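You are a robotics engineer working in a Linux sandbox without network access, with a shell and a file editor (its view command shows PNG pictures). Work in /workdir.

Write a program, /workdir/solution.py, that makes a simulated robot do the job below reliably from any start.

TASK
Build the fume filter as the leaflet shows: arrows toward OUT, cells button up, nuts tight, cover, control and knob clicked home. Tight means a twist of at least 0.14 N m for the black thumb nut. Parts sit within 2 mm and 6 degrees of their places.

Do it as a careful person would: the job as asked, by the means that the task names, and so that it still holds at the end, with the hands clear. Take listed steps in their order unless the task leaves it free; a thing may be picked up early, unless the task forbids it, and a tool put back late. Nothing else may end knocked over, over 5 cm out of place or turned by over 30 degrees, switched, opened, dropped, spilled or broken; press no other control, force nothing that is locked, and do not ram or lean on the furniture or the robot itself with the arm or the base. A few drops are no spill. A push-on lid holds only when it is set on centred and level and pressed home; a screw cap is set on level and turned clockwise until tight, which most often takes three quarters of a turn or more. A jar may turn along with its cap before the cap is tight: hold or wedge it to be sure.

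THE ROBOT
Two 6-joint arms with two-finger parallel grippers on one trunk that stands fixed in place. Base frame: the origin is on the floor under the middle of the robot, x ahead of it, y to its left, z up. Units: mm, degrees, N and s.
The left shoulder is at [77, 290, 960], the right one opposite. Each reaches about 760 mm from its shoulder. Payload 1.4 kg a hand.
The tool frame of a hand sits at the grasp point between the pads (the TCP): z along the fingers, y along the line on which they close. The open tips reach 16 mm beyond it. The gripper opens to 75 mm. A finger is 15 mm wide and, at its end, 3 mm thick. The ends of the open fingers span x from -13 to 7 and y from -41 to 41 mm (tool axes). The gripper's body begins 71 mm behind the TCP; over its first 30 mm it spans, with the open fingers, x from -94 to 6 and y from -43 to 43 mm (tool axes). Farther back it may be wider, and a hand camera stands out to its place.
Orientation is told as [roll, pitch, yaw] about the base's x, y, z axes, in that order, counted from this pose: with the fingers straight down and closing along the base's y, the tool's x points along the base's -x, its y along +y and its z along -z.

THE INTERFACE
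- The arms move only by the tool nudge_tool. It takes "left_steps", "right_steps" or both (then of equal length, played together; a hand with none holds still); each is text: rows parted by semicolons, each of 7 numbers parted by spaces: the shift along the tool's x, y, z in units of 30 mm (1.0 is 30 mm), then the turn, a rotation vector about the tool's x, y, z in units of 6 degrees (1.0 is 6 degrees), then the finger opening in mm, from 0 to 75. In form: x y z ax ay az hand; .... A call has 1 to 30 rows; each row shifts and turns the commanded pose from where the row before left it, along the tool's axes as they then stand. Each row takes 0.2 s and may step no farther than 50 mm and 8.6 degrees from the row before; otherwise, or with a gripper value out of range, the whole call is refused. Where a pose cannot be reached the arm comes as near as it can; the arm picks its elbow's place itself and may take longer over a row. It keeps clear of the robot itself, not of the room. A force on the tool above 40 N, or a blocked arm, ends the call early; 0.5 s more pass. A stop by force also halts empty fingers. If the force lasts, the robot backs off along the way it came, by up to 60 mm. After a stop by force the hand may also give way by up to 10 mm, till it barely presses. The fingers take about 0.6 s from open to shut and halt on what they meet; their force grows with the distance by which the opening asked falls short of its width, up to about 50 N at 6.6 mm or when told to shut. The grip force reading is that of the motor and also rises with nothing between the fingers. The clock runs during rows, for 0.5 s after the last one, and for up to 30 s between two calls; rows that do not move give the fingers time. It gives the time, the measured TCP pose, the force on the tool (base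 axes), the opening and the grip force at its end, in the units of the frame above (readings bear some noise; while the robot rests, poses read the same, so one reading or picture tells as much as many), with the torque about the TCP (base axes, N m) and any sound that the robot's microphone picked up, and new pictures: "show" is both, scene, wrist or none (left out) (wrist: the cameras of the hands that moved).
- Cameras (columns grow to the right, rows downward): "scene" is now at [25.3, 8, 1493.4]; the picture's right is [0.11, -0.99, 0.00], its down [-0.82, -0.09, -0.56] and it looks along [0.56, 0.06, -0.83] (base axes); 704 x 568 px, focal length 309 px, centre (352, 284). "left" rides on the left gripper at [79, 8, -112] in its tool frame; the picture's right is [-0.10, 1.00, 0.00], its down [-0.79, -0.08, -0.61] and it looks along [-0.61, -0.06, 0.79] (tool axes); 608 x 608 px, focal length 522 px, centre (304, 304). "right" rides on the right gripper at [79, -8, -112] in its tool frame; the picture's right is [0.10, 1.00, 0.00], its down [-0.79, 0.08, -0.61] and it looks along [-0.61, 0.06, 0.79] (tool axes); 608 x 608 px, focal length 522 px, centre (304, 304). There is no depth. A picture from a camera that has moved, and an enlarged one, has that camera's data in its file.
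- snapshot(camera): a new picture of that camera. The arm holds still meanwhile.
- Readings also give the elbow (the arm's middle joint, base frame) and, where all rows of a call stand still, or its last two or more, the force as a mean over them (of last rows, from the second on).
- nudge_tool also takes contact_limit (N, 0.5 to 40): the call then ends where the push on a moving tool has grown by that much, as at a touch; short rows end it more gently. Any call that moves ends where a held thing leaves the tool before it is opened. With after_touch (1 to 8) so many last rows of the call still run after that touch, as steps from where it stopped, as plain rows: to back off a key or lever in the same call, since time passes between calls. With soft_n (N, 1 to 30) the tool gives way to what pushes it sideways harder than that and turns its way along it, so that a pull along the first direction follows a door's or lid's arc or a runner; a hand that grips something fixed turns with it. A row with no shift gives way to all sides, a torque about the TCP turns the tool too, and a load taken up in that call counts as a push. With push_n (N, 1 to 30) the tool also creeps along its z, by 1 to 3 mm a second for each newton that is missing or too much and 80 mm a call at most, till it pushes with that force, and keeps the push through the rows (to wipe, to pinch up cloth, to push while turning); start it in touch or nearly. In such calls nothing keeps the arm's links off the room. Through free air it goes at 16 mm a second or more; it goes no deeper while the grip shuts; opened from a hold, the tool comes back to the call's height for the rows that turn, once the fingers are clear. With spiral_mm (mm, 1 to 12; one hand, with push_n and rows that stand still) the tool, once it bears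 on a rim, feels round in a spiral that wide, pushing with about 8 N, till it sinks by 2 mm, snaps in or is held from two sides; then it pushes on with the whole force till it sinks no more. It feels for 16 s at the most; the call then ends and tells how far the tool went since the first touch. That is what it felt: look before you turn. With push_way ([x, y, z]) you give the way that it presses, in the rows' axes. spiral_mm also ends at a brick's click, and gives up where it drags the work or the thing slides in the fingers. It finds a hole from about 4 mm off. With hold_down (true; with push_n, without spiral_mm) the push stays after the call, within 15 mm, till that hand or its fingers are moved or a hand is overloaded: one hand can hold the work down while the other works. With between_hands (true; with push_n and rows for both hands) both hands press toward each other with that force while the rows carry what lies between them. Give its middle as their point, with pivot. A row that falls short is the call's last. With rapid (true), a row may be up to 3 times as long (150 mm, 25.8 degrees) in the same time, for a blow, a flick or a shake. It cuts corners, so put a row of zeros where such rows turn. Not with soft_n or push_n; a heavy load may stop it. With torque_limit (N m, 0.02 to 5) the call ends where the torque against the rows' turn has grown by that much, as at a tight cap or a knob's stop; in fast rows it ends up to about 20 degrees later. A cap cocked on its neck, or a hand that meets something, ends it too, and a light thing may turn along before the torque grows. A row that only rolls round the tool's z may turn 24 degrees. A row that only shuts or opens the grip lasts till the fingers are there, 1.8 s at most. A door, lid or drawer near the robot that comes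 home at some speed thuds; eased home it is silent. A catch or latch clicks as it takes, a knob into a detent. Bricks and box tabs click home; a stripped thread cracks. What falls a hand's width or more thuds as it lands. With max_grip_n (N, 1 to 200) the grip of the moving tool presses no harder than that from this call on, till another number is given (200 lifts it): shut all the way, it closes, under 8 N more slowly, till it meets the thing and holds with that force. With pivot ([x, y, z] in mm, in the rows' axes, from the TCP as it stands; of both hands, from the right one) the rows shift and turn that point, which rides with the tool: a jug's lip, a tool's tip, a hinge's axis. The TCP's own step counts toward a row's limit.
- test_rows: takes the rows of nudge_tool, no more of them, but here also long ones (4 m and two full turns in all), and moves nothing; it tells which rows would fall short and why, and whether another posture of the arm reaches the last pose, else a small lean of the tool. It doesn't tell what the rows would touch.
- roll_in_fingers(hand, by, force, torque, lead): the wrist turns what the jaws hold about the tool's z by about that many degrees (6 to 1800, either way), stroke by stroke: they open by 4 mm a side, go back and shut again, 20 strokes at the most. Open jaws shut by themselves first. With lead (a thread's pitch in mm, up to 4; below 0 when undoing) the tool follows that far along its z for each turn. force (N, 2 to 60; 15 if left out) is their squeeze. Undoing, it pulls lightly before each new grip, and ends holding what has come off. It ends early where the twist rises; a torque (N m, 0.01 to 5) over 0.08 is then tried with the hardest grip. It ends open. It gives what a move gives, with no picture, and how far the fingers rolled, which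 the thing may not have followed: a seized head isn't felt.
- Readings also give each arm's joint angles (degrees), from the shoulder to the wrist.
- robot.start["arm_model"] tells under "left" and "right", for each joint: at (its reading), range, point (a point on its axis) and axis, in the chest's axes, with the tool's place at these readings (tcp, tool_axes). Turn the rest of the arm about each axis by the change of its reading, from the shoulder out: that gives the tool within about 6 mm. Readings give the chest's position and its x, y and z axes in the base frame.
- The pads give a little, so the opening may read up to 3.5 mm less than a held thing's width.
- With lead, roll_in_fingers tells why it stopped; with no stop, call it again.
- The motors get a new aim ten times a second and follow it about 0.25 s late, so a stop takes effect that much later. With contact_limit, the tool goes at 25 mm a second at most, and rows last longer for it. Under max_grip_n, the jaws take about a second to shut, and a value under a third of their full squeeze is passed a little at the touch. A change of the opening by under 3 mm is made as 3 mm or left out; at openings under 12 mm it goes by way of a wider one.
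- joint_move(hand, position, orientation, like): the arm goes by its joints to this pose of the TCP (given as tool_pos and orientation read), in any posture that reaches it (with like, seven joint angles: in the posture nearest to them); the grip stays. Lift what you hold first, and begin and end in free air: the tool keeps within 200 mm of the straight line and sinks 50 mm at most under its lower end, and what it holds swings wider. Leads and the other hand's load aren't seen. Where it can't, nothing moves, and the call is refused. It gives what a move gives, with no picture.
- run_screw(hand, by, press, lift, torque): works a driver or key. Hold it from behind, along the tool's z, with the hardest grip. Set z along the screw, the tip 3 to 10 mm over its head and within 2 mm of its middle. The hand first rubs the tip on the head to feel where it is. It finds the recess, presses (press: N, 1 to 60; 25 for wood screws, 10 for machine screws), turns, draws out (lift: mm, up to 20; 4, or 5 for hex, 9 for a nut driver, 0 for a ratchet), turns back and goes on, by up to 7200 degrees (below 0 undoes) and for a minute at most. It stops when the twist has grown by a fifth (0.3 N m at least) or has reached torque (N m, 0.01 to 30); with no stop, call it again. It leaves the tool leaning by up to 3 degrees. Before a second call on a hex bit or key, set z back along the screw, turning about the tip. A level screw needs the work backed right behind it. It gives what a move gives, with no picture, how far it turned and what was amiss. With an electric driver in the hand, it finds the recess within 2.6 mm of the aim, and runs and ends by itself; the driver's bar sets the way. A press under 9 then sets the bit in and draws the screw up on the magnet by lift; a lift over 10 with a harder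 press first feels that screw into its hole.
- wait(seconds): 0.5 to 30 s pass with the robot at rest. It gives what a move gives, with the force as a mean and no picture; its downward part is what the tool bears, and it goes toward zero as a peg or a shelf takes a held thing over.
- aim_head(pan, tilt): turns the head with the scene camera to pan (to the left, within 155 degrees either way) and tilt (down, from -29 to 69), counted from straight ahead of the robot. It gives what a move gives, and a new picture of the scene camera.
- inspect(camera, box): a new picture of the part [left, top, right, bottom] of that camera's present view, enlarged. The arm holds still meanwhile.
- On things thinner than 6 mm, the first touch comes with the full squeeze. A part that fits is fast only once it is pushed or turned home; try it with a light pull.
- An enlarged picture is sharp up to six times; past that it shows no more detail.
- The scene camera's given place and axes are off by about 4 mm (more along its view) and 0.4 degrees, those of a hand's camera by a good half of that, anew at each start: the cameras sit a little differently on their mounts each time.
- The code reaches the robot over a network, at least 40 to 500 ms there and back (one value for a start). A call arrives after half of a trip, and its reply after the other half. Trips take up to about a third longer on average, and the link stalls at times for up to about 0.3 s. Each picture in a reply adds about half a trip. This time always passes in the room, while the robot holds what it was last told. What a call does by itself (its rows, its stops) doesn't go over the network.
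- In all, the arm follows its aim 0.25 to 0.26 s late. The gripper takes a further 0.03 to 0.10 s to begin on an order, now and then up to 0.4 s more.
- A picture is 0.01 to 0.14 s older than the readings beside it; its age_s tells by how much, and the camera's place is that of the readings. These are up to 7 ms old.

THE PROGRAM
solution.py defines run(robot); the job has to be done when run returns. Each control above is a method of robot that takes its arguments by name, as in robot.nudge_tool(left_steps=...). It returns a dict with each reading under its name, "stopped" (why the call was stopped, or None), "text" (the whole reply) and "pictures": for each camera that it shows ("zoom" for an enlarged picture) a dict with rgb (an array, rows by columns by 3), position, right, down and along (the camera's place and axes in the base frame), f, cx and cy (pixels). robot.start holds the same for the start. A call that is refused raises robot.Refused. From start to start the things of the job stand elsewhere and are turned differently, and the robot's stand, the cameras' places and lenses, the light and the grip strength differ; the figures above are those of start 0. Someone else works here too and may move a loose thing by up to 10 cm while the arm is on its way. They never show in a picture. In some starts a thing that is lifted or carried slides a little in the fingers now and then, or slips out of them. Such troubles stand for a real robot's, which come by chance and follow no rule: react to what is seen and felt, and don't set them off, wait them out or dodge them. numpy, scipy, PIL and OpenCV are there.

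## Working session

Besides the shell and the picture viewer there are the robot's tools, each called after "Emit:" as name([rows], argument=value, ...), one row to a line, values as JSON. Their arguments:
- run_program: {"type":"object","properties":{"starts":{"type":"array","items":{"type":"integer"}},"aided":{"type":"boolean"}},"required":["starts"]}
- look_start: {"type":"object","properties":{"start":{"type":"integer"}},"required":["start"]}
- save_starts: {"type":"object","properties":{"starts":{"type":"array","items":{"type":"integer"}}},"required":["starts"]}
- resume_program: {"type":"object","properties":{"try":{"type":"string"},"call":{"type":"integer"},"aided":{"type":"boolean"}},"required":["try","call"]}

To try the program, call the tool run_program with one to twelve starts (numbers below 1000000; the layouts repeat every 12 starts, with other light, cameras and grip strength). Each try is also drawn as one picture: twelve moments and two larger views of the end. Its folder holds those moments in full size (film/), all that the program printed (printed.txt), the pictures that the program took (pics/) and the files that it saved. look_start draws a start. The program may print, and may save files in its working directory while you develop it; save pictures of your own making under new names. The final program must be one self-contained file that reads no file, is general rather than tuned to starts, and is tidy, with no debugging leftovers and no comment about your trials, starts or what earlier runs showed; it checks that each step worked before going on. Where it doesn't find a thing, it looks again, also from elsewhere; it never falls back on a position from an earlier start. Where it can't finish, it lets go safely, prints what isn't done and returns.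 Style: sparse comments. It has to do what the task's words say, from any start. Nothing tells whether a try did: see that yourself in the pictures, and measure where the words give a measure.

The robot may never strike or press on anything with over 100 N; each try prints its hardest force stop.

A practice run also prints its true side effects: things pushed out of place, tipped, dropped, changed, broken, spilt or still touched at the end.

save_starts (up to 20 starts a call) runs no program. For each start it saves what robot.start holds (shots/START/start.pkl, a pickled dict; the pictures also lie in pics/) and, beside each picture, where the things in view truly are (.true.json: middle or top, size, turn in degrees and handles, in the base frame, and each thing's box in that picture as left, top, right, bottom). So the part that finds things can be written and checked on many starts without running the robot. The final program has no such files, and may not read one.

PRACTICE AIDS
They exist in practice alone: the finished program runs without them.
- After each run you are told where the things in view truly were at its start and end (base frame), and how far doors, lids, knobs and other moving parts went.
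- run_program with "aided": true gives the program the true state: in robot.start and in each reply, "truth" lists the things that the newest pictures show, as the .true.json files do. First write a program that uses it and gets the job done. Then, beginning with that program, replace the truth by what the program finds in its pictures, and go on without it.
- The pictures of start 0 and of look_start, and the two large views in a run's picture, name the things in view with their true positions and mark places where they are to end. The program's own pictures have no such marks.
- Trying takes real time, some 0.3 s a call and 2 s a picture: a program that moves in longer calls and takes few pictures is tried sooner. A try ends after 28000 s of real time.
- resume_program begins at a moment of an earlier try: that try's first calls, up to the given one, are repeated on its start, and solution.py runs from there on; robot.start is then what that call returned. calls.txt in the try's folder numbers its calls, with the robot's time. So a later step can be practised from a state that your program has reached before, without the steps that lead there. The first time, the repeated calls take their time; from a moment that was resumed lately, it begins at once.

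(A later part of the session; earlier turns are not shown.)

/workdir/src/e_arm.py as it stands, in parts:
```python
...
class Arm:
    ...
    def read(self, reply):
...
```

```bash
cd /workdir && cat dev/dbg.py; python - <<'EOF'
import glob,re,collections
tot=collections.Counter(); st=collections.Counter()
for f in sorted(glob.glob('runs/04[0-6]_start*/log.txt')):
    L=open(f).read().split('\n'); kind=None
    for i,l in enumerate(L):
        if ' fetch ' in l: kind=l.split('fetch ')[1].split(' [')[0]
        if 'MARK lined' in l:
            tot[kind]+=1
            if any('stall' in m for m in L[i+1:i+3]):
                st[kind]+=1
                if kind not in('hood','damper ring','thumb nut','knob'):
                    print(f[5:-8],kind); 
                    for m in L[i:i+6]:
                        if any(w in m for w in ('lined','stall','seek','down','seen','SEAT')): print('    ',m[:120])
print({k:(st[k],tot[k]) for k in tot})
EOF
```

```text
import pickle, time, traceback, os
np.set_printoptions(precision=1, suppress=True, linewidth=200)
NAMES={'filter base':BASE,'filter grille':GRILLE,'dust filter':DUST,'pleated filter':PLEATED,'carbon cartridge':CARBON,'filter fan':FAN,'filter hood':HOOD,'damper ring':RING,'battery cell':CELL,'black thumb nut':NUT,'cell cover':COVER,'speed control':CONTROL,'speed knob':KNOB}
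class Rec:
    def __init__(s, robot):
        s.robot = robot; s.start = robot.start; s.Refused = robot.Refused; s.n = 0; s.last = robot.start; s.truth = robot.start.get('truth'); s.calls = []; s.shots = []
    def __getattr__(s, name):
        f = getattr(s.robot, name)
        def call(**kw):
            r = f(**kw); s.n += 1
            if 'time_s' in r: s.last = r
            if r.get('truth'): s.truth = r['truth']
            if r.get('pictures'): s.shots.append({c: {**p, 'rgb': cv2.imencode('.jpg', p['rgb'], [1, 97, cv2.IMWRITE_JPEG_SAMPLING_FACTOR, cv2.IMWRITE_JPEG_SAMPLING_FACTOR_444])[1]} for c, p in r['pictures'].items()})
            s.calls.append((name, kw, {k: v for k, v in r.items() if k not in ('pictures',)}))
            extra = [l for l in r['text'].split('\n') if not l.startswith(('left_', 'right_', 'time_s', 'chest', 'head pan', 'stops so far', 'left joints', 'right joints'))]
            if extra and name not in ('snapshot', 'inspect', 'aim_head'): dbg.say('   >', name, ' | '.join(extra)[:400])
            return r
        return call
class dbg:
    f = None; robot = None; k = 0; t0 = time.time(); base = 0
    @classmethod
    def say(c, *a):
        if c.f is None: c.f = open('log.txt', 'w')
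        print('%4d %5.0f' % (c.robot.n + c.base, c.robot.last['time_s']) if c.robot else '', *[('%.2f' % v if isinstance(v, float) else v) for v in a], file=c.f, flush=True)
    @staticmethod
    def overlay(v, nodes, others):
        im = (255 * (v.rgb / 255.) ** .7).astype(np.uint8)
        for nd in nodes:
            E = v.contour(nd, others)
            if not len(E): continue
            _, u, n, _ = v.normals(nd, E)
            for a, b in zip(u, n):
                t = np.array([b[1], -b[0]]) * 1.2
                cv2.line(im, tuple(((a - t) * 16).astype(int).tolist()), tuple(((a + t) * 16).astype(int).tolist()), (255, 255, 0), 1, cv2.LINE_AA, 4)
        return im
    @classmethod
    def save(c, name, im):
        cv2.imwrite('%s_%04d.jpg' % (name, c.robot.n + c.base), im[:, :, ::-1], [1, 88])
    @classmethod
    def survey(c, B, v):
        c.save('s', c.overlay(v, B.parts, B.parts)); c.say('survey level', B.level, 'missing', [k.name for k in B.missing()], 'real %.0f' % (time.time() - c.t0))
    @classmethod
    def look(c, B, arm, views, seen, others, support, prior):
        c.save('l', np.hstack([c.overlay(v, seen, others) for v in views]))
        c.say('  look', arm.side[0], offset(prior[arm.hand], arm.hand.T), ' '.join('%s:%.2f%s' % (p.kind.name[:4], s[0], '' if norm(offset(prior[p], p.T)) < 2 else offset(prior[p], p.T)) for p, s in support.items()))
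    @classmethod
    def seat(c, B, part, seat):
        msg = ''
        T = c.robot.truth or []
        b = [t for t in T if t['name'] == 'filter base']
        if b:
            W = shift(*b[0]['centre'][:2], 740) @ turn(2, b[0]['yaw']); m = [t for t in T if NAMES.get(t['name']) is part.kind]
            if m:
                t = min(m, key=lambda t: norm(apply(inv(W), t['centre']) - seat[:3, 3]))
                msg = ('true', apply(inv(W), t['centre']), 'yaw', t['yaw'] - b[0]['yaw'], 'tilt', t['tilt'], t['foot_top_z'])
        c.say('SEAT', part.kind.name, seat[:3, 3], offset(seat, inv(B.base.world) @ part.world), *msg, 'real %.0f' % (time.time() - c.t0))
    @classmethod
    def state(c, B):
        ref = lambda p: None if p.parent is None else 'base' if p.parent is B.base else [a.hand for a in B.arms].index(p.parent)
        skip = ('robot', 'hand', 'fingers', 'camera', 'load', 'wide', 'reply')
        return dict(parts=[(p.kind.name, ref(p), {k: (v and STEPS.index(v)) if k == 'step' else v for k, v in vars(p).items() if k not in ('kind', 'parent', 'shape')}) for p in B.parts],
                    arms=[({k: v for k, v in vars(a).items() if k not in skip}, a.camera.T, a.hand.T, [f.T for f in a.fingers]) for a in B.arms],
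                    rest={k: v for k, v in vars(B).items() if k not in ('robot', 'arms', 'parts', 'base', 'whole', 'missed', 'lost', 'mishaps')})
    @classmethod
    def mark(c, B, tag=''):
        pickle.dump(c.state(B), open('m_%04d.pkl' % (c.robot.n + c.base), 'wb')); c.say('MARK', tag)
    @classmethod
    def restore(c, B, path):
        S = pickle.load(open(path, 'rb')); S = S.get('S', S); kinds = {k.name: k for k in KIT}; B.parts = []; c.base = int(path[-8:-4])
        for name, ref, v in S['parts']:
            p = Part(kinds[name], None); vars(p).update(v); p.step = None if p.step is None else STEPS[p.step]; B.parts.append(p)
            if p.kind is BASE: B.base = p
        for p, (_, ref, _) in zip(B.parts, S['parts']):
            p.parent = None if ref is None else B.base if ref == 'base' else B.arms[ref].hand
            if ref in (0, 1): B.arms[ref].load = p
        for a, (v, C, H, F) in zip(B.arms, S['arms']):
            vars(a).update(v); a.camera.T = C; a.hand.T = H
            for f, T in zip(a.fingers, F): f.T = T
        vars(B).update(S['rest'])
def recorded(f, tag):
    def g(B, *a, **kw):
        S = dbg.state(B); n = dbg.robot.n + dbg.base; dbg.robot.shots = []
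        args = [('arm', B.arms.index(x)) if x in B.arms else ('part', B.parts.index(x)) if x in B.parts else ('v', x) for x in [tuple(v) if isinstance(v, np.ndarray) and v.ndim == 1 else v.tolist() if isinstance(v, np.ndarray) else v for v in a]]
        try: return f(B, *a, **kw)
        finally: pickle.dump(dict(S=S, args=args, kw=kw, shots=dbg.robot.shots, truth=dbg.robot.truth), open('%s_%04d.pkl' % (tag, n + 1 if tag == 'k' else dbg.robot.n + dbg.base), 'wb'))
    return g
def run(robot):
    Bench.look = recorded(Bench.look, 'k'); Bench.survey = recorded(Bench.survey, 'v')
    dbg.robot = robot = Rec(robot)
    if robot.start['time_s'] > 1:
        robot.start = {**pickle.load(open('/workdir/shots/0/start.pkl', 'rb')), **{k: v for k, v in robot.start.items() if k != 'pictures'}}
    try: go(robot)
    except Exception: dbg.say(traceback.format_exc()); print(traceback.format_exc()[-300:])
    finally: pickle.dump(robot.calls, open('calls.pkl', 'wb'))
040_start87 grille
      200   328 MARK lined
      201   330    stall [ 0.4 -0.8 19.7 -0.9 -0.9  0.2] [-0.2  2.2  1.2 -1.9 -0.8 -0.6] [0.17, -0.39, 6.61]
      203   339    seek [-0.2 -0.7  1.9 -0.9 -0.7  0. ] [0. 0. 0. 0. 0. 0.] None
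      206   342    down [-0.3 -1.   1.4 -0.9 -0.7  0. ] [-0.   0.7  0.9 -1.6 -0.  -0. ] [2.27, -1.81, 3.86]
040_start87 dust filter
      313   502 MARK lined
      315   505    stall [ 1.4 -0.9 18.6 -0.1 -0.4 -0.6] [-0.1  2.1  2.1 -2.6 -0.6 -0.6] [0.52, -0.5, 8.63]
      317   512    seek [ 1.7 -0.9  1.2  0.5  0.2 -0.8] [0. 0. 0. 0. 0. 0.] None
      317   512    down [ 1.7 -0.9  1.2  0.5  0.2 -0.8] [0. 0. 0. 0. 0. 0.] None
040_start87 speed control
      662  1073 MARK lined
      664  1077    stall [-0.7 -0.6  3.4 -0.   0.1 -0.1] [-0.2  2.7  0.8 -2.5 -0.5 -0.5] [-1.56, 0.53, 8.33]
      666  1094    seek [-0.5 -0.3  3.5  1.1  0.7  0.6] [0. 0. 0. 0. 0. 0.] None
      668  1097    down [-0.6 -0.1  3.   1.1  0.7  0.7] [-0.   1.2  0.5 -1.7 -0.   0.1] [-1.55, -0.79, 4.26]
040_start88 grille
      226   425 MARK lined
      227   428    stall [ 0.8 -1.  18.6 -0.3  0.3 -0.2] [-0.   1.9  1.6 -2.3 -0.1 -0.4] [-0.67, 0.34, 6.2]
      229   448    seek [ 1.4 -3.  -0.3 -2.2 -1.9 -0.6] [0. 0. 0. 0. 0. 0.] None
      229   448    down [ 1.4 -3.  -0.3 -2.2 -1.9 -0.6] [0. 0. 0. 0. 0. 0.] None
040_start95 grille
      191   306 MARK lined
      192   309    stall [ 0.7 -0.7 19.4 -0.1 -0.4  0.1] [-0.2  1.9  1.7 -2.2 -0.7 -0.6] [0.1, -0.39, 6.0]
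      194   320    seek [-0.6 -0.2  4.5  1.3  0.5 -0.4] [0. 0. 0. 0. 0. 0.] None
      196   322    down [-0.7 -0.1  0.3  1.1  0.4 -0.5] [ 0.   0.8 -0.  -0.5  0.1  0. ] [2.61, -3.04, 2.23]
040_start95 speed control
      567   955 MARK lined
      569   959    stall [-0.6 -0.4  3.3  0.   0.4  0.2] [-0.2  2.7  0.9 -2.4 -0.3 -0.6] [-1.62, 0.34, 8.15]
      571   966    seek [-1.8  0.5 -1.7  0.6 -0.   0.4] [0. 0. 0. 0. 0. 0.] None
      571   966    down [-1.8  0.5 -1.7  0.6 -0.   0.4] [0. 0. 0. 0. 0. 0.] None
041_start101 grille
      169   329 MARK lined
      170   332    stall [ 0.7 -0.9 19.9  0.3  0.1 -0.1] [-0.1  2.1  1.6 -2.  -0.7 -0.8] [1.17, -1.18, 7.25]
      172   342    seek [-0.3 -1.2  1.2  0.4  0.5 -0.4] [0. 0. 0. 0. 0. 0.] None
      175   346    down [-0.2 -1.   0.8  0.4  0.5 -0.4] [ 0.   0.6  0.7 -1.3  0.   0. ] [1.13, -0.74, 2.71]
041_start101 grille
      246   483 MARK lined
      247   486    stall [-0.6 -0.4 19.4 -0.1  0.1 -0.2] [-0.2  1.8  1.9 -2.4 -0.6 -0.7] [0.01, -0.45, 6.51]
      249   506    seek [-0.5 -2.4  1.3 -1.3 -0.8 -0.7] [0. 0. 0. 0. 0. 0.] None
      249   506    down [-0.5 -2.4  1.3 -1.3 -0.8 -0.7] [0. 0. 0. 0. 0. 0.] None
041_start102 speed control
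      697  1261 MARK lined
      699  1265    stall [ 1.  -0.9  3.3 -0.  -0.1 -0.1] [-0.1  2.5  0.9 -2.4 -0.3 -0.4] [-1.52, -0.09, 7.72]
      701  1283    seek [ 1.1 -0.4  4.1  1.1 -0.2  1. ] [0. 0. 0. 0. 0. 0.] None
      703  1286    down [ 0.8 -0.4  3.1  1.1 -0.2  1. ] [-0.   1.4  0.4 -1.8 -0.  -0. ] [-1.32, 0.11, 5.68]
041_start103 grille
      196   330 MARK lined
      197   332    stall [ 0.  -0.4 18.6 -0.  -0.  -0. ] [-0.3  1.9  1.4 -2.1 -0.6 -0.5] [1.72, -1.2, 7.28]
      199   338    seek [-0.6 -0.   0.1  0.4  0.6 -0.2] [0. 0. 0. 0. 0. 0.] None
      199   338    down [-0.6 -0.   0.1  0.4  0.6 -0.2] [0. 0. 0. 0. 0. 0.] None
041_start103 grille
      238   401 MARK lined
      239   403    stall [-0.1 -0.3 18.7 -0.2  0.1 -0.2] [-0.1  1.9  1.5 -2.4 -0.1 -0.3] [-0.62, 0.48, 6.11]
      241   414    seek [ 0.6 -1.1  0.1  0.9  0.9 -0.4] [0. 0. 0. 0. 0. 0.] None
      241   414    down [ 0.6 -1.1  0.1  0.9  0.9 -0.4] [0. 0. 0. 0. 0. 0.] None
041_start103 dust filter
      276   468 MARK lined
      278   472    stall [ 0.4 -0.3 17.9 -0.1 -0.2 -0. ] [-0.2  1.9  2.  -2.7 -0.6 -0.5] [1.88, -2.02, 9.84]
      280   480    seek [-0.4 -1.2  0.  -0.  -0.1 -0.3] [0. 0. 0. 0. 0. 0.] None
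      280   480    down [-0.4 -1.2  0.  -0.  -0.1 -0.3] [0. 0. 0. 0. 0. 0.] None
041_start103 carbon cartridge
      369   632 MARK lined
      371   636    stall [-1.4  0.9 18.1  0.1  0.2  0.3] [-0.3  2.6  1.6 -3.4 -0.6 -0.5] [-1.31, 0.79, 8.23]
      373   640    seek [-0.9  0.7  2.8  0.2 -0.1 -0.3] [0. 0. 0. 0. 0. 0.] None
      373   640    down [-0.9  0.7  2.8  0.2 -0.1 -0.3] [0. 0. 0. 0. 0. 0.] None
041_start105 grille
      215   376 MARK lined
      216   379    stall [ 0.1 -0.9 19.8 -0.3  0.7 -0.4] [-0.1  2.4  1.7 -3.2 -0.5 -0.4] [-1.47, 0.22, 8.69]
      218   388    seek [-0.7 -1.2  1.7 -0.2  0.7 -0.9] [0. 0. 0. 0. 0. 0.] None
      221   391    down [-0.7 -1.   1.  -0.2  0.7 -0.9] [ 0.   0.9  0.5 -1.4  0.   0. ] [-0.84, 1.4, 2.64]
041_start106 grille
      282   511 MARK lined
      285   517    stall [-0.8  0.7  1.9  0.  -0.1  0.1] [-0.2  1.7  1.4 -2.  -0.6 -0.7] [0.18, -0.44, 5.96]
      287   535    seek [-0.8 -1.1  2.2 -1.1 -1.4 -0.5] [0. 0. 0. 0. 0. 0.] None
      290   539    down [-0.8 -1.1  1.8 -1.1 -1.4 -0.4] [ 0.   0.8  1.1 -1.9 -0.  -0.1] [2.24, -2.2, 4.82]
041_start98 speed control
      749  1339 MARK lined
      751  1343    stall [ 0.   0.8  3.3 -0.9  0.3  0.6] [-0.2  2.3  1.1 -2.4 -0.3 -0.2] [-1.28, -0.02, 8.29]
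      753  1360    seek [ 0.3  0.9  4.5 -1.6  0.7  0.6] [0. 0. 0. 0. 0. 0.] None
      755  1363    down [-0.   1.3  3.7 -1.5  0.6  0.7] [-0.1  1.6  0.3 -1.8  0.   0. ] [-1.41, -1.25, 5.7]
042_start110 grille
      230   345 MARK lined
      231   347    stall [-0.4 -1.  18.4 -0.1 -0.1 -0.3] [-0.1  2.   1.1 -2.  -0.2 -0.2] [-0.84, 0.58, 7.11]
      233   355    seek [ 0.8 -1.6  0.   1.1  0.8 -0.6] [0. 0. 0. 0. 0. 0.] None
      233   355    down [ 0.8 -1.6  0.   1.1  0.8 -0.6] [0. 0. 0. 0. 0. 0.] None
042_start111 grille
      315   498 MARK lined
      316   501    stall [ 1.  -0.6 19.3 -0.6 -0.2  0.2] [ 0.   1.9  1.5 -1.9 -0.3 -0.5] [1.46, -2.29, 7.77]
      318   505    seek [ 0.3 -0.9  1.3 -0.5 -0.1  0.1] [0. 0. 0. 0. 0. 0.] None
      321   509    down [ 0.3 -0.9  0.9 -0.5 -0.1  0.1] [ 0.   0.5  0.8 -1.3  0.   0. ] [0.71, -1.23, 2.59]
042_start111 carbon cartridge
      472   742 MARK lined
      474   746    stall [ 0.5 -2.  16.6 -0.5 -0.2 -0.5] [-0.1  1.8  1.9 -2.2 -0.4 -0. ] [1.92, -2.09, 7.27]
      476   749    seek [ 0.5 -2.4  2.7 -0.5 -0.4 -0.8] [0. 0. 0. 0. 0. 0.] None
      476   749    down [ 0.5 -2.4  2.7 -0.5 -0.4 -0.8] [0. 0. 0. 0. 0. 0.] None
042_start115 grille
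      212   320 MARK lined
      213   322    stall [ 0.4 -0.6 20.5 -0.5 -0.5 -0. ] [-0.1  1.6  2.4 -3.1 -0.5 -0.4] [1.38, -1.06, 7.64]
      215   329    seek [-0.1 -1.5  1.8 -0.2 -0.  -0.3] [0. 0. 0. 0. 0. 0.] None
      218   332    stall [-0.3 -1.7  1.7 -0.2 -0.  -0.3] [-0.   0.8  1.  -1.7 -0.  -0. ] [1.47, -0.95, 3.4]
042_start116 grille
      112   189 MARK lined
      113   191    stall [ 1.9 -0.7 18.7  0.1  0.7 -0. ] [ 0.1  1.8  2.  -2.6 -0.4 -0.3] [-1.1, 0.4, 6.49]
      115   196    seek [ 0.8  0.1 -0.1  0.3  0.8 -0.2] [0. 0. 0. 0. 0. 0.] None
      115   196    down [ 0.8  0.1 -0.1  0.3  0.8 -0.2] [0. 0. 0. 0. 0. 0.] None
043_start120 grille
      144   288 MARK lined
      145   292    stall [-0.  -0.7 18.8  0.1 -0.3 -0.3] [-0.4  2.2  1.5 -2.2 -0.8 -0.7] [0.49, -1.06, 8.15]
      147   302    seek [-0.7 -0.5  0.9  0.2 -0.1 -0.4] [0. 0. 0. 0. 0. 0.] None
      147   302    down [-0.7 -0.5  0.9  0.2 -0.1 -0.4] [0. 0. 0. 0. 0. 0.] None
043_start120 grille
      289   580 MARK lined
      290   583    stall [-0.1 -0.5 19.1 -0.4 -0.1 -0.1] [-0.3  2.2  1.3 -2.  -0.5 -0.5] [0.59, -0.98, 8.13]
      292   590    seek [-0.7 -0.1  1.1  0.4  0.9 -0.2] [0. 0. 0. 0. 0. 0.] None
      294   594    down [-0.7 -0.1  0.9  0.4  0.9 -0.2] [ 0.   0.2  0.3 -0.6 -0.   0. ] [0.44, -0.6, 1.44]
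043_start121 speed control
     1053  1792 MARK lined
     1055  1796    stall [-0.8 -0.1  3.1 -0.2  0.  -0.1] [-0.2  2.1  1.3 -2.7 -0.3 -0.5] [-2.14, -0.43, 8.01]
     1057  1813    seek [-0.6  0.2  3.4  0.9  0.4  0.5] [0. 0. 0. 0. 0. 0.] None
     1059  1816    down [-0.6  0.3  2.8  1.   0.4  0.5] [ 0.1  1.2  0.5 -1.7  0.1  0.1] [-0.98, 0.09, 4.15]
043_start124 grille
      173   264 MARK lined
      174   266    stall [-0.5 -0.1 18.7 -0.2 -0.4  0.1] [-0.2  1.9  1.5 -2.4 -0.7 -0.5] [1.74, -1.35, 7.67]
      176   271    seek [-0.4 -0.4  0.7 -0.2 -0.7  0.1] [0. 0. 0. 0. 0. 0.] None
      176   271    down [-0.4 -0.4  0.7 -0.2 -0.7  0.1] [0. 0. 0. 0. 0. 0.] None
043_start124 grille
      218   332 MARK lined
      219   334    stall [-0.1 -0.4 18.5 -0.2 -0.1 -0.1] [-0.2  2.3  0.8 -1.9 -0.4 -0.4] [-1.2, 0.73, 6.31]
      221   344    seek [ 0.1 -2.3  0.2  0.8  0.9 -0.7] [0. 0. 0. 0. 0. 0.] None
      221   344    down [ 0.1 -2.3  0.2  0.8  0.9 -0.7] [0. 0. 0. 0. 0. 0.] None
043_start124 dust filter
      263   405 MARK lined
      265   408    stall [ 0.1  0.2 18.8 -0.1  0.   0.2] [-0.1  2.   2.7 -3.6 -0.6 -0.6] [1.98, -1.18, 10.65]
      267   413    seek [ 0.3 -0.1  1.5  0.   0.2 -0. ] [0. 0. 0. 0. 0. 0.] None
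      267   413    down [ 0.3 -0.1  1.5  0.   0.2 -0. ] [0. 0. 0. 0. 0. 0.] None
043_start124 dust filter
      393   603 MARK lined
      395   607    stall [-0.1  0.4 17.9 -0.2 -0.9 -0.4] [-0.2  2.4  1.6 -2.8 -0.7 -0.4] [1.89, -1.52, 9.51]
      397   612    seek [ 0.   0.   4.3 -0.9 -1.1 -0.3] [0. 0. 0. 0. 0. 0.] None
      397   612    down [ 0.   0.   4.3 -0.9 -1.1 -0.3] [0. 0. 0. 0. 0. 0.] None
043_start126 grille
      185   292 MARK lined
      186   294    stall [ 0.6 -0.2 20.  -0.4 -0.5 -0.4] [-0.1  2.2  0.9 -1.5 -0.6 -0.6] [0.91, -0.57, 6.61]
      188   305    seek [ 0.2 -1.4  1.2  0.6  1.4 -0.7] [0. 0. 0. 0. 0. 0.] None
      191   309    down [ 0.3 -1.1  0.8  0.6  1.4 -0.7] [ 0.   0.5  0.8 -1.3  0.   0. ] [-0.12, -0.13, 2.13]
043_start126 grille
      375   596 MARK lined
      376   598    stall [ 1.3  0.5 20.3  0.2 -0.2 -0.2] [-0.1  1.5  2.6 -3.  -0.7 -0.3] [3.46, -2.38, 9.71]
      378   604    seek [-0.2 -0.3  1.5  0.3  0.2 -0.4] [0. 0. 0. 0. 0. 0.] None
      381   608    down [-0.2 -0.4  1.2  0.3  0.2 -0.4] [-0.   0.5  1.  -1.5 -0.  -0. ] [1.45, -1.52, 2.88]
043_start126 carbon cartridge
      523   836 MARK lined
      525   840    stall [-0.6 -0.8 16.7 -0.1  0.  -0.8] [-0.1  1.8  1.8 -2.4 -0.3  0. ] [1.74, -1.33, 7.55]
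      527   843    seek [-0.3 -1.2 -0.2 -0.  -0.  -0.9] [0. 0. 0. 0. 0. 0.] None
      527   843    down [-0.3 -1.2 -0.2 -0.  -0.  -0.9] [0. 0. 0. 0. 0. 0.] None
043_start126 speed control
      920  1482 MARK lined
      922  1486    stall [ 0.   1.3  4.5 -0.8 -1.1  0.2] [-0.3  2.7  0.9 -2.3 -0.4 -0.5] [-1.53, -0.31, 9.81]
      924  1504    seek [-0.1  0.9  5.3 -3.6  0.4  0.2] [0. 0. 0. 0. 0. 0.] None
      926  1506    down [-0.3  1.3  4.6 -3.5  0.3  0.2] [-0.   1.7  0.5 -2.  -0.  -0. ] [-0.37, 0.05, 6.34]
043_start127 grille
      394   624 MARK lined
      395   626    stall [ 1.2  0.3 20.1 -0.1 -0.3 -0.3] [-0.1  1.8  2.1 -2.6 -0.5 -0.3] [2.03, -1.82, 9.31]
      397   638    seek [-0.8 -1.2  1.3  0.6  0.6 -0.6] [0. 0. 0. 0. 0. 0.] None
      400   642    down [-1.1 -1.5  0.9  0.6  0.7 -0.6] [ 0.   0.6  0.9 -1.4  0.1  0. ] [-0.82, 0.64, 2.22]
043_start127 fan
      660  1072 MARK lined
      662  1075    stall [-0.6 -0.6 18.7  0.1  0.  -0.3] [-0.2  2.4  2.  -3.8 -0.5 -0.3] [-2.53, 2.09, 9.59]
      664  1083    seek [-5.6  1.8  6.8  1.3  1.2 -0.6] [0. 0. 0. 0. 0. 0.] None
      664  1083    down [-5.6  1.8  6.8  1.3  1.2 -0.6] [0. 0. 0. 0. 0. 0.] None
043_start127 speed control
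      926  1502 MARK lined
      928  1505    stall [-0.5  0.8  3.5  0.5  0.3 -0.6] [-0.3  2.5  1.1 -2.5 -0.4 -0.7] [-2.43, -0.32, 7.64]
      930  1512    seek [-1.4  0.2 -1.6  0.5  0.1 -0.4] [0. 0. 0. 0. 0. 0.] None
      930  1512    down [-1.4  0.2 -1.6  0.5  0.1 -0.4] [0. 0. 0. 0. 0. 0.] None
043_start130 dust filter
      375   585 MARK lined
      377   588    stall [ 0.9 -0.1 17.5 -0.3 -0.4  0.7] [-0.2  2.2  1.6 -2.4 -0.5 -0.3] [2.72, -2.4, 9.18]
      379   592    seek [ 1.8 -1.   0.7 -0.5 -0.7  0.4] [0. 0. 0. 0. 0. 0.] None
      379   592    down [ 1.8 -1.   0.7 -0.5 -0.7  0.4] [0. 0. 0. 0. 0. 0.] None
043_start130 dust filter
      546   856 MARK lined
      547   858    stall [ 2.2 -1.9 21.4 -0.5 -0.4 -0.2] [-0.1  1.6  1.7 -1.6 -0.4 -0.5] [2.25, -1.69, 6.79]
      549   876    seek [ 2.7 -5.8 19.5 -4.  -4.9 -0.7] [0. 0. 0. 0. 0. 0.] None
      551   879    stall [ 2.6 -6.2 19.1 -4.1 -5.  -0.7] [-0.   1.2  1.  -2.1  0.  -0. ] [2.78, -1.13, 7.3]
043_start130 dust filter
      575   929 MARK lined
      576   931    stall [ 1.9 -1.5 21.7 -0.2 -0.4 -0.3] [-0.2  1.3  2.2 -2.  -0.6 -0.3] [1.39, -1.78, 6.55]
      578   949    seek [ 2.5 -5.7 20.3 -3.4 -4.4  0.1] [0. 0. 0. 0. 0. 0.] None
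      580   951    down [ 2.5 -6.1 19.9 -3.5 -4.5  0.1] [-0.   1.3  1.3 -2.4 -0.  -0. ] [2.98, -1.98, 7.12]
043_start130 carbon cartridge
      729  1195 MARK lined
      731  1198    stall [ 0.8 -1.5 16.4 -0.  -0.2  0.1] [-0.3  1.6  1.7 -2.1 -0.5 -0. ] [1.24, -0.95, 6.65]
      733  1202    seek [ 1.  -2.  -0.5 -0.1 -0.3  0. ] [0. 0. 0. 0. 0. 0.] None
      733  1202    down [ 1.  -2.  -0.5 -0.1 -0.3  0. ] [0. 0. 0. 0. 0. 0.] None
043_start130 speed control
     1134  1824 MARK lined
     1136  1828    stall [-0.6 -0.2  4.9  0.2 -0.  -0.1] [-0.2  2.7  0.9 -2.7 -0.2 -0.5] [-2.23, -0.29, 9.1]
     1138  1845    seek [ 0.1 -0.3  5.8  0.9  0.4  0.5] [0. 0. 0. 0. 0. 0.] None
     1140  1848    down [-0.3  0.2  5.2  0.8  0.4  0.5] [-0.1  1.8  0.7 -2.4  0.  -0.1] [-1.43, -0.4, 7.05]
043_start130 speed control
     1164  1886 MARK lined
     1166  1889    stall [-0.6  0.5  4.  -0.2  0.1 -0.2] [-0.4  2.5  1.  -2.6 -0.5 -0.5] [-1.8, 0.73, 9.05]
     1168  1907    seek [-0.3  0.7  4.5 -0.1 -0.1 -0.2] [0. 0. 0. 0. 0. 0.] None
     1170  1910    down [-0.4  0.7  4.  -0.1 -0.1 -0.2] [ 0.   1.5  0.5 -2.   0.   0. ] [-1.47, -0.06, 5.51]
045_start132 grille
      253   398 MARK lined
      254   400    stall [ 1.4 -1.8 18.8 -0.7  0.2 -0.6] [-0.2  1.7  1.6 -1.9 -0.5 -0.4] [0.16, -1.25, 7.0]
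      256   406    seek [-0.1 -1.5  0.5 -0.8  0.1 -0.7] [0. 0. 0. 0. 0. 0.] None
      256   406    down [-0.1 -1.5  0.5 -0.8  0.1 -0.7] [0. 0. 0. 0. 0. 0.] None
045_start133 grille
      150   246 MARK lined
      151   248    stall [-1.2  0.1 21.  -0.6 -1.1 -0.3] [-0.2  2.2  1.9 -2.7 -0.4 -0.4] [1.07, -0.98, 8.61]
      153   255    seek [-0.6 -0.3  3.7  0.2 -0.3 -0.5] [0. 0. 0. 0. 0. 0.] None
      155   258    stall [-0.3  0.2  2.9  0.2 -0.3 -0.5] [ 0.1  0.7  0.8 -1.5  0.   0.1] [0.89, -0.56, 3.21]
045_start133 grille
      264   447 MARK lined
      265   449    stall [ 0.2  0.2 19.3 -0.1 -0.4 -0.6] [-0.1  1.7  1.9 -2.4 -0.5 -0.3] [0.0, -0.8, 6.91]
      267   457    seek [-1.2 -0.9  1.3 -0.  -0.2 -1. ] [0. 0. 0. 0. 0. 0.] None
      269   459    down [-1.4 -1.   1.  -0.  -0.2 -1. ] [-0.   0.2  0.3 -0.5 -0.  -0. ] [-2.26, 2.12, 0.9]
045_start137 grille
      278   455 MARK lined
      279   457    stall [-0.2 -0.7 17.9  0.   0.  -0.8] [-0.2  1.9  1.4 -1.9 -0.6 -0.5] [0.18, -0.71, 5.46]
      281   463    seek [ 0.3 -0.8  0.6 -0.3 -0.5 -1.4] [0. 0. 0. 0. 0. 0.] None
      281   463    down [ 0.3 -0.8  0.6 -0.3 -0.5 -1.4] [0. 0. 0. 0. 0. 0.] None
045_start137 speed control
      843  1392 MARK lined
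      845  1396    stall [-0.3  0.4  3.6 -0.7 -1.   0.4] [-0.1  2.3  1.1 -2.5 -0.6 -0.6] [-0.89, 0.0, 8.63]
      847  1414    seek [-1.2  0.3 -0.3 -2.2  0.2  0.3] [0. 0. 0. 0. 0. 0.] None
      847  1414    down [-1.2  0.3 -0.3 -2.2  0.2  0.3] [0. 0. 0. 0. 0. 0.] None
045_start139 grille
      233   362 MARK lined
      234   364    stall [ 1.  -1.  18.8  0.1 -0.7  0.3] [-0.2  2.   1.6 -2.3 -0.6 -0.7] [1.15, -1.15, 7.92]
      236   372    seek [-1.4 -1.2  0.2  0.  -0.6 -0. ] [0. 0. 0. 0. 0. 0.] None
      236   372    down [-1.4 -1.2  0.2  0.  -0.6 -0. ] [0. 0. 0. 0. 0. 0.] None
045_start139 grille
      274   428 MARK lined
      275   430    stall [ 0.8 -0.5 19.6 -0.3 -0.  -0.3] [-0.1  2.1  1.3 -2.3 -0.3 -0.3] [-1.17, 0.85, 7.08]
      277   442    seek [ 0.1 -1.4  1.1 -0.7 -0.1 -0.8] [0. 0. 0. 0. 0. 0.] None
      279   445    down [ 0.3 -1.3  1.  -0.7 -0.1 -0.7] [ 0.   0.3  0.2 -0.5 -0.  -0.1] [-0.96, 0.93, 1.14]
045_start139 fan
      487   768 MARK lined
      489   772    stall [-1.9  0.8 17.   0.3  0.2  0.1] [-0.3  2.4  1.5 -3.4 -0.4 -0.5] [-2.58, 1.62, 9.12]
      491   776    seek [-1.7 -0.3  0.7  0.2  0.2 -0.1] [0. 0. 0. 0. 0. 0.] None
      491   776    down [-1.7 -0.3  0.7  0.2  0.2 -0.1] [0. 0. 0. 0. 0. 0.] None
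045_start142 grille
      209   387 MARK lined
      210   390    stall [ 0.2  0.3 18.4 -0.4 -0.3  0. ] [-0.1  2.1  1.1 -1.9 -0.4 -0.5] [0.82, -0.71, 6.6]
      212   396    seek [-0.2 -0.3  0.2 -0.3 -0.3 -0.2] [0. 0. 0. 0. 0. 0.] None
      212   396    down [-0.2 -0.3  0.2 -0.3 -0.3 -0.2] [0. 0. 0. 0. 0. 0.] None
045_start142 dust filter
      349   653 MARK lined
      351   658    stall [ 1.4  0.6 18.3  0.1 -0.3  0.1] [-0.1  2.2  1.8 -2.7 -0.7 -0.5] [2.34, -1.65, 9.95]
      353   664    seek [ 0.9 -0.1  0.  -0.  -0.4 -0.1] [0. 0. 0. 0. 0. 0.] None
      353   664    down [ 0.9 -0.1  0.  -0.  -0.4 -0.1] [0. 0. 0. 0. 0. 0.] None
045_start143 fan
      553   923 MARK lined
      555   927    stall [ 8.3 -8.3 20.  -1.9 -1.8  0.4] [-0.1  2.6  1.3 -0.3 -0.6 -0.5] [-1.19, 1.65, 5.26]
      557   933    seek [  8.9 -10.4  17.   -4.9  -4.2   0.3] [0. 0. 0. 0. 0. 0.] None
      557   933    down [  8.9 -10.4  17.   -4.9  -4.2   0.3] [0. 0. 0. 0. 0. 0.] None
045_start143 fan
      665  1096 MARK lined
      667  1100    stall [-1.2  1.7 16.9  0.  -0.   0.2] [-0.6  2.6  1.2 -2.6 -0.6 -0.3] [-2.56, 1.32, 8.06]
      669  1104    seek [-3.1  3.2  5.9  0.1  0.4  0.6] [0. 0. 0. 0. 0. 0.] None
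      669  1104    down [-3.1  3.2  5.9  0.1  0.4  0.6] [0. 0. 0. 0. 0. 0.] None
046_start146 grille
      186   326 MARK lined
      187   328    stall [ 0.7 -1.1 20.3 -0.5 -0.4  0.4] [-0.2  2.   1.7 -2.  -0.6 -0.7] [2.2, -2.03, 9.84]
      189   342    seek [ 0.  -1.8  1.7  0.9  0.2 -0.4] [0. 0. 0. 0. 0. 0.] None
      192   346    down [ 0.2 -1.6  1.2  0.9  0.2 -0.4] [ 0.   0.7  0.9 -1.6 -0.   0. ] [1.94, -1.35, 3.48]
046_start146 cell
      492   882 MARK lined
      493   884    stall [-0.8 -0.2 13.7 -0.7  0.2  0. ] [-0.2  2.3  1.  -2.2 -0.7 -0.5] [-0.18, -0.03, 7.3]
      495   892    seek [ 0.7  0.2 -0.  -0.3  0.2  0.3] [0. 0. 0. 0. 0. 0.] None
      495   892    down [ 0.7  0.2 -0.  -0.3  0.2  0.3] [0. 0. 0. 0. 0. 0.] None
046_start147 carbon cartridge
      447   675 MARK lined
      449   678    stall [-0.2 -1.5 16.8  0.1 -0.6 -1. ] [-0.2  2.1  1.3 -1.8 -0.5 -0.3] [1.74, -1.76, 7.74]
      451   682    seek [ 0.6 -1.5  0.2 -0.1 -0.8 -1.1] [0. 0. 0. 0. 0. 0.] None
      451   682    down [ 0.6 -1.5  0.2 -0.1 -0.8 -1.1] [0. 0. 0. 0. 0. 0.] None
046_start148 grille
      208   354 MARK lined
      209   357    stall [ 0.5 -0.3 18.7 -0.1  0.1 -0.4] [-0.1  2.   1.  -1.7 -0.2 -0.4] [-0.88, 0.07, 6.02]
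      211   366    seek [ 0.  -0.4  0.9 -0.7 -0.1 -0.9] [0. 0. 0. 0. 0. 0.] None
      211   366    down [ 0.  -0.4  0.9 -0.7 -0.1 -0.9] [0. 0. 0. 0. 0. 0.] None
046_start150 dust filter
      339   589 MARK lined
      341   593    stall [ 1.2  0.5 18.3 -0.1 -0.1 -0.2] [-0.   2.1  2.3 -3.1 -0.5 -0.4] [0.15, -0.55, 8.68]
      343   601    seek [ 0.4 -0.4  0.2  0.6  1.  -0.5] [0. 0. 0. 0. 0. 0.] None
      343   601    down [ 0.4 -0.4  0.2  0.6  1.  -0.5] [0. 0. 0. 0. 0. 0.] None
046_start150 carbon cartridge
      543   960 MARK lined
      545   965    stall [-0.   0.1 17.  -0.1 -0.1 -0.4] [-0.2  2.3  1.2 -2.3 -0.5 -0.2] [0.21, -0.19, 6.59]
      547   984    seek [ 1.3 -1.2  0.  -1.4 -1.1 -0.3] [0. 0. 0. 0. 0. 0.] None
      547   984    down [ 1.3 -1.2  0.  -1.4 -1.1 -0.3] [0. 0. 0. 0. 0. 0.] None
046_start152 grille
      120   196 MARK lined
      121   198    stall [-0.  -0.5 18.7 -0.5 -0.4 -0.1] [-0.1  2.4  0.9 -1.5 -0.6 -0.5] [-0.65, 0.42, 6.98]
      123   205    seek [-0.4 -1.   0.7  0.1  0.5 -0.3] [0. 0. 0. 0. 0. 0.] None
      123   205    down [-0.4 -1.   0.7  0.1  0.5 -0.3] [0. 0. 0. 0. 0. 0.] None
046_start152 carbon cartridge
      343   558 MARK lined
      345   561    stall [ 0.1 -0.4 17.5 -0.1 -0.  -0.8] [-0.1  1.8  2.4 -2.9 -0.5  0.3] [2.12, -2.51, 8.83]
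      347   565    seek [ 0.4 -0.6  0.7 -0.2 -0.  -1.4] [0. 0. 0. 0. 0. 0.] None
      347   565    down [ 0.4 -0.6  0.7 -0.2 -0.  -1.4] [0. 0. 0. 0. 0. 0.] None
046_start153 grille
      247   386 MARK lined
      248   388    stall [ 0.4 -0.3 18.4  0.1  0.3 -0. ] [-0.   1.7  2.  -2.9 -0.3 -0.5] [-0.93, 0.62, 7.56]
      250   393    seek [ 0.5 -0.4  0.5  0.1  0.2  0. ] [0. 0. 0. 0. 0. 0.] None
      250   393    down [ 0.5 -0.4  0.5  0.1  0.2  0. ] [0. 0. 0. 0. 0. 0.] None
046_start153 dust filter
      309   484 MARK lined
      311   488    stall [-0.3 -0.8 18.7 -0.1 -0.4 -0.1] [-0.2  2.5  1.5 -2.6 -0.7 -0.5] [1.48, -1.45, 10.31]
      313   492    seek [-0.2 -0.6  1.1 -0.1 -0.3 -0.2] [0. 0. 0. 0. 0. 0.] None
      313   492    down [-0.2 -0.6  1.1 -0.1 -0.3 -0.2] [0. 0. 0. 0. 0. 0.] None
{'grille': (31, 70), 'dust filter': (10, 38), 'pleated filter': (0, 34), 'carbon cartridge': (7, 66), 'fan': (4, 35), 'cell': (1, 72), 'cell cover': (0, 33), 'speed control': (10, 35), 'hood': (11, 41), 'damper ring': (2, 70), 'thumb nut': (0, 65), 'knob': (11, 31)}
```

```bash
cd /workdir; cat runs/04[0-6]_start*/log.txt | grep '> nudge_tool' | sed -E 's/^ *[0-9]+ +[0-9]+ +> nudge_tool //; s/-?[0-9]+(\.[0-9]+)?/N/g' | cut -c1-200 | sort | uniq -c | sort -rn | head -14; awk '$1>=553 && $1<=575' runs/045_start143/log.txt | cut -c1-200 | head -20
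```

```text
     92 heard: snap
     47 the left tool went since the first touch: [N, N, N] | stopped in row N (left hand): it sank and bears again, or is held from two sides; the commanded pose is now the measured one
     18 the right tool went since the first touch: [N, N, N]
     15 the left tool went since the first touch: [N, N, N]
      8 the right tool went since the first touch: [N, N, N] | stopped in row N (right hand): it sank and bears again, or is held from two sides; the commanded pose is now the measured one
      3 the right tool went since the first touch: [N, N, N] | heard: snap | stopped in row N (right hand): it sank and bears again, or is held from two sides; the commanded pose is now the measured one
      2 stopped in row N (left hand): the held thing left the tool; the commanded pose is now the measured one
      2 left hand out of reach, approached as far as the arm can: row N (row N: the arm can't take that pose from this posture; short by N mm and N degrees)
      2 heard: pop
      1 the left tool went since the first touch: [N, N, N] | heard: snap | stopped in row N (left hand): it sank and bears again, or is held from two sides; the commanded pose is now the measured one
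      1 heard: thud | stopped in row N (right hand): the held thing left the tool; the commanded pose is now the measured one
      1 heard: snap | stopped in row N (right hand): the force on the tool passed its limit at N N (the readings are from after the stop); the commanded pose is now the measured one
 553   923   look l [ 0.   0.  -0.1 -0.  -0.   0. ] fan:0.87
 553   923  landed [-0.2  0.1  1.1 -0.   0.   0.4] 0.22
 553   923 MARK lined
 555   927    stall [ 8.3 -8.3 20.  -1.9 -1.8  0.4] [-0.1  2.6  1.3 -0.3 -0.6 -0.5] [-1.19, 1.65, 5.26]
 556   932    > nudge_tool the left tool went since the first touch: [-2.8, 1.8, -5.6] | stopped in row 1 (left hand): it sank and bears again, or is held from two sides; the commanded pose is now the
 557   933    seek [  8.9 -10.4  17.   -4.9  -4.2   0.3] [0. 0. 0. 0. 0. 0.] None
 557   933    down [  8.9 -10.4  17.   -4.9  -4.2   0.3] [0. 0. 0. 0. 0. 0.] None
 563   940   look l [ 0.4  0.4 -0.6  0.1 -0.1  0.1] base:0.74 hood:0.64[-2.6 -0.9 -0.  -0.1 -0.  -0.3] cell:0.93[-1.5 -2.1 -0.   0.   0.  -1.1] plea:0.81 dust:0.90 carb:0.83 carb:0.85 damp:0.79 damp:0
 563   940    sits 0.50 [-0.1 -0.1 17.8 -0.2 -0.4  0. ]
 563   940 SEAT fan [40.6 10.  31. ] [-0.1 -0.1 17.8 -0.2 -0.4  0. ] true [39.6  8.5 40. ] yaw 2.00 tilt 55 [745.0, 815.0] real 749
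 569   950   settle [-0.7 -0.9  3.2] 0.73 [ 0.1 -0.2 -0.4  0.6 -0.1 -0.1] [49. 42. 79. 29. 90.  5.]
 570   950   look l [-0.3 -0.7  0.5 -0.1 -0.  -0.1] base:0.75 hood:0.67 cell:0.91 plea:0.83 dust:0.96 carb:0.87 carb:0.92 damp:0.96 damp:0.97 spee:0.68 fan:0.44[ 0.9 -3.7  1.6 -2.2 -1.5 -2.9] gril:0.8
 570   950  landed [ 0.8 -5.4  2.1 -0.2  0.1 -0.4] 3.05
 574   957   settle [ 0.7 -0.4  2.8] 0.42 [-0.1 -0.3  0.  -0.  -0.1 -0.1] [49. 41. 81. 28. 90.  5.]
 575   957   look l [ 0.  -0.  -0.1  0.  -0.   0. ] base:0.75 hood:0.68 cell:0.94 plea:0.81 dust:0.96 carb:0.88 carb:0.88 damp:0.96 damp:0.97 spee:0.74 fan:0.48[ 0.8 -1.9  1.2 -2.  -1.9 -2.9] gril:0.8
 575   957  landed [ 2.3 -1.2  1.5 -0.4 -0.1 -0. ] 1.35
```

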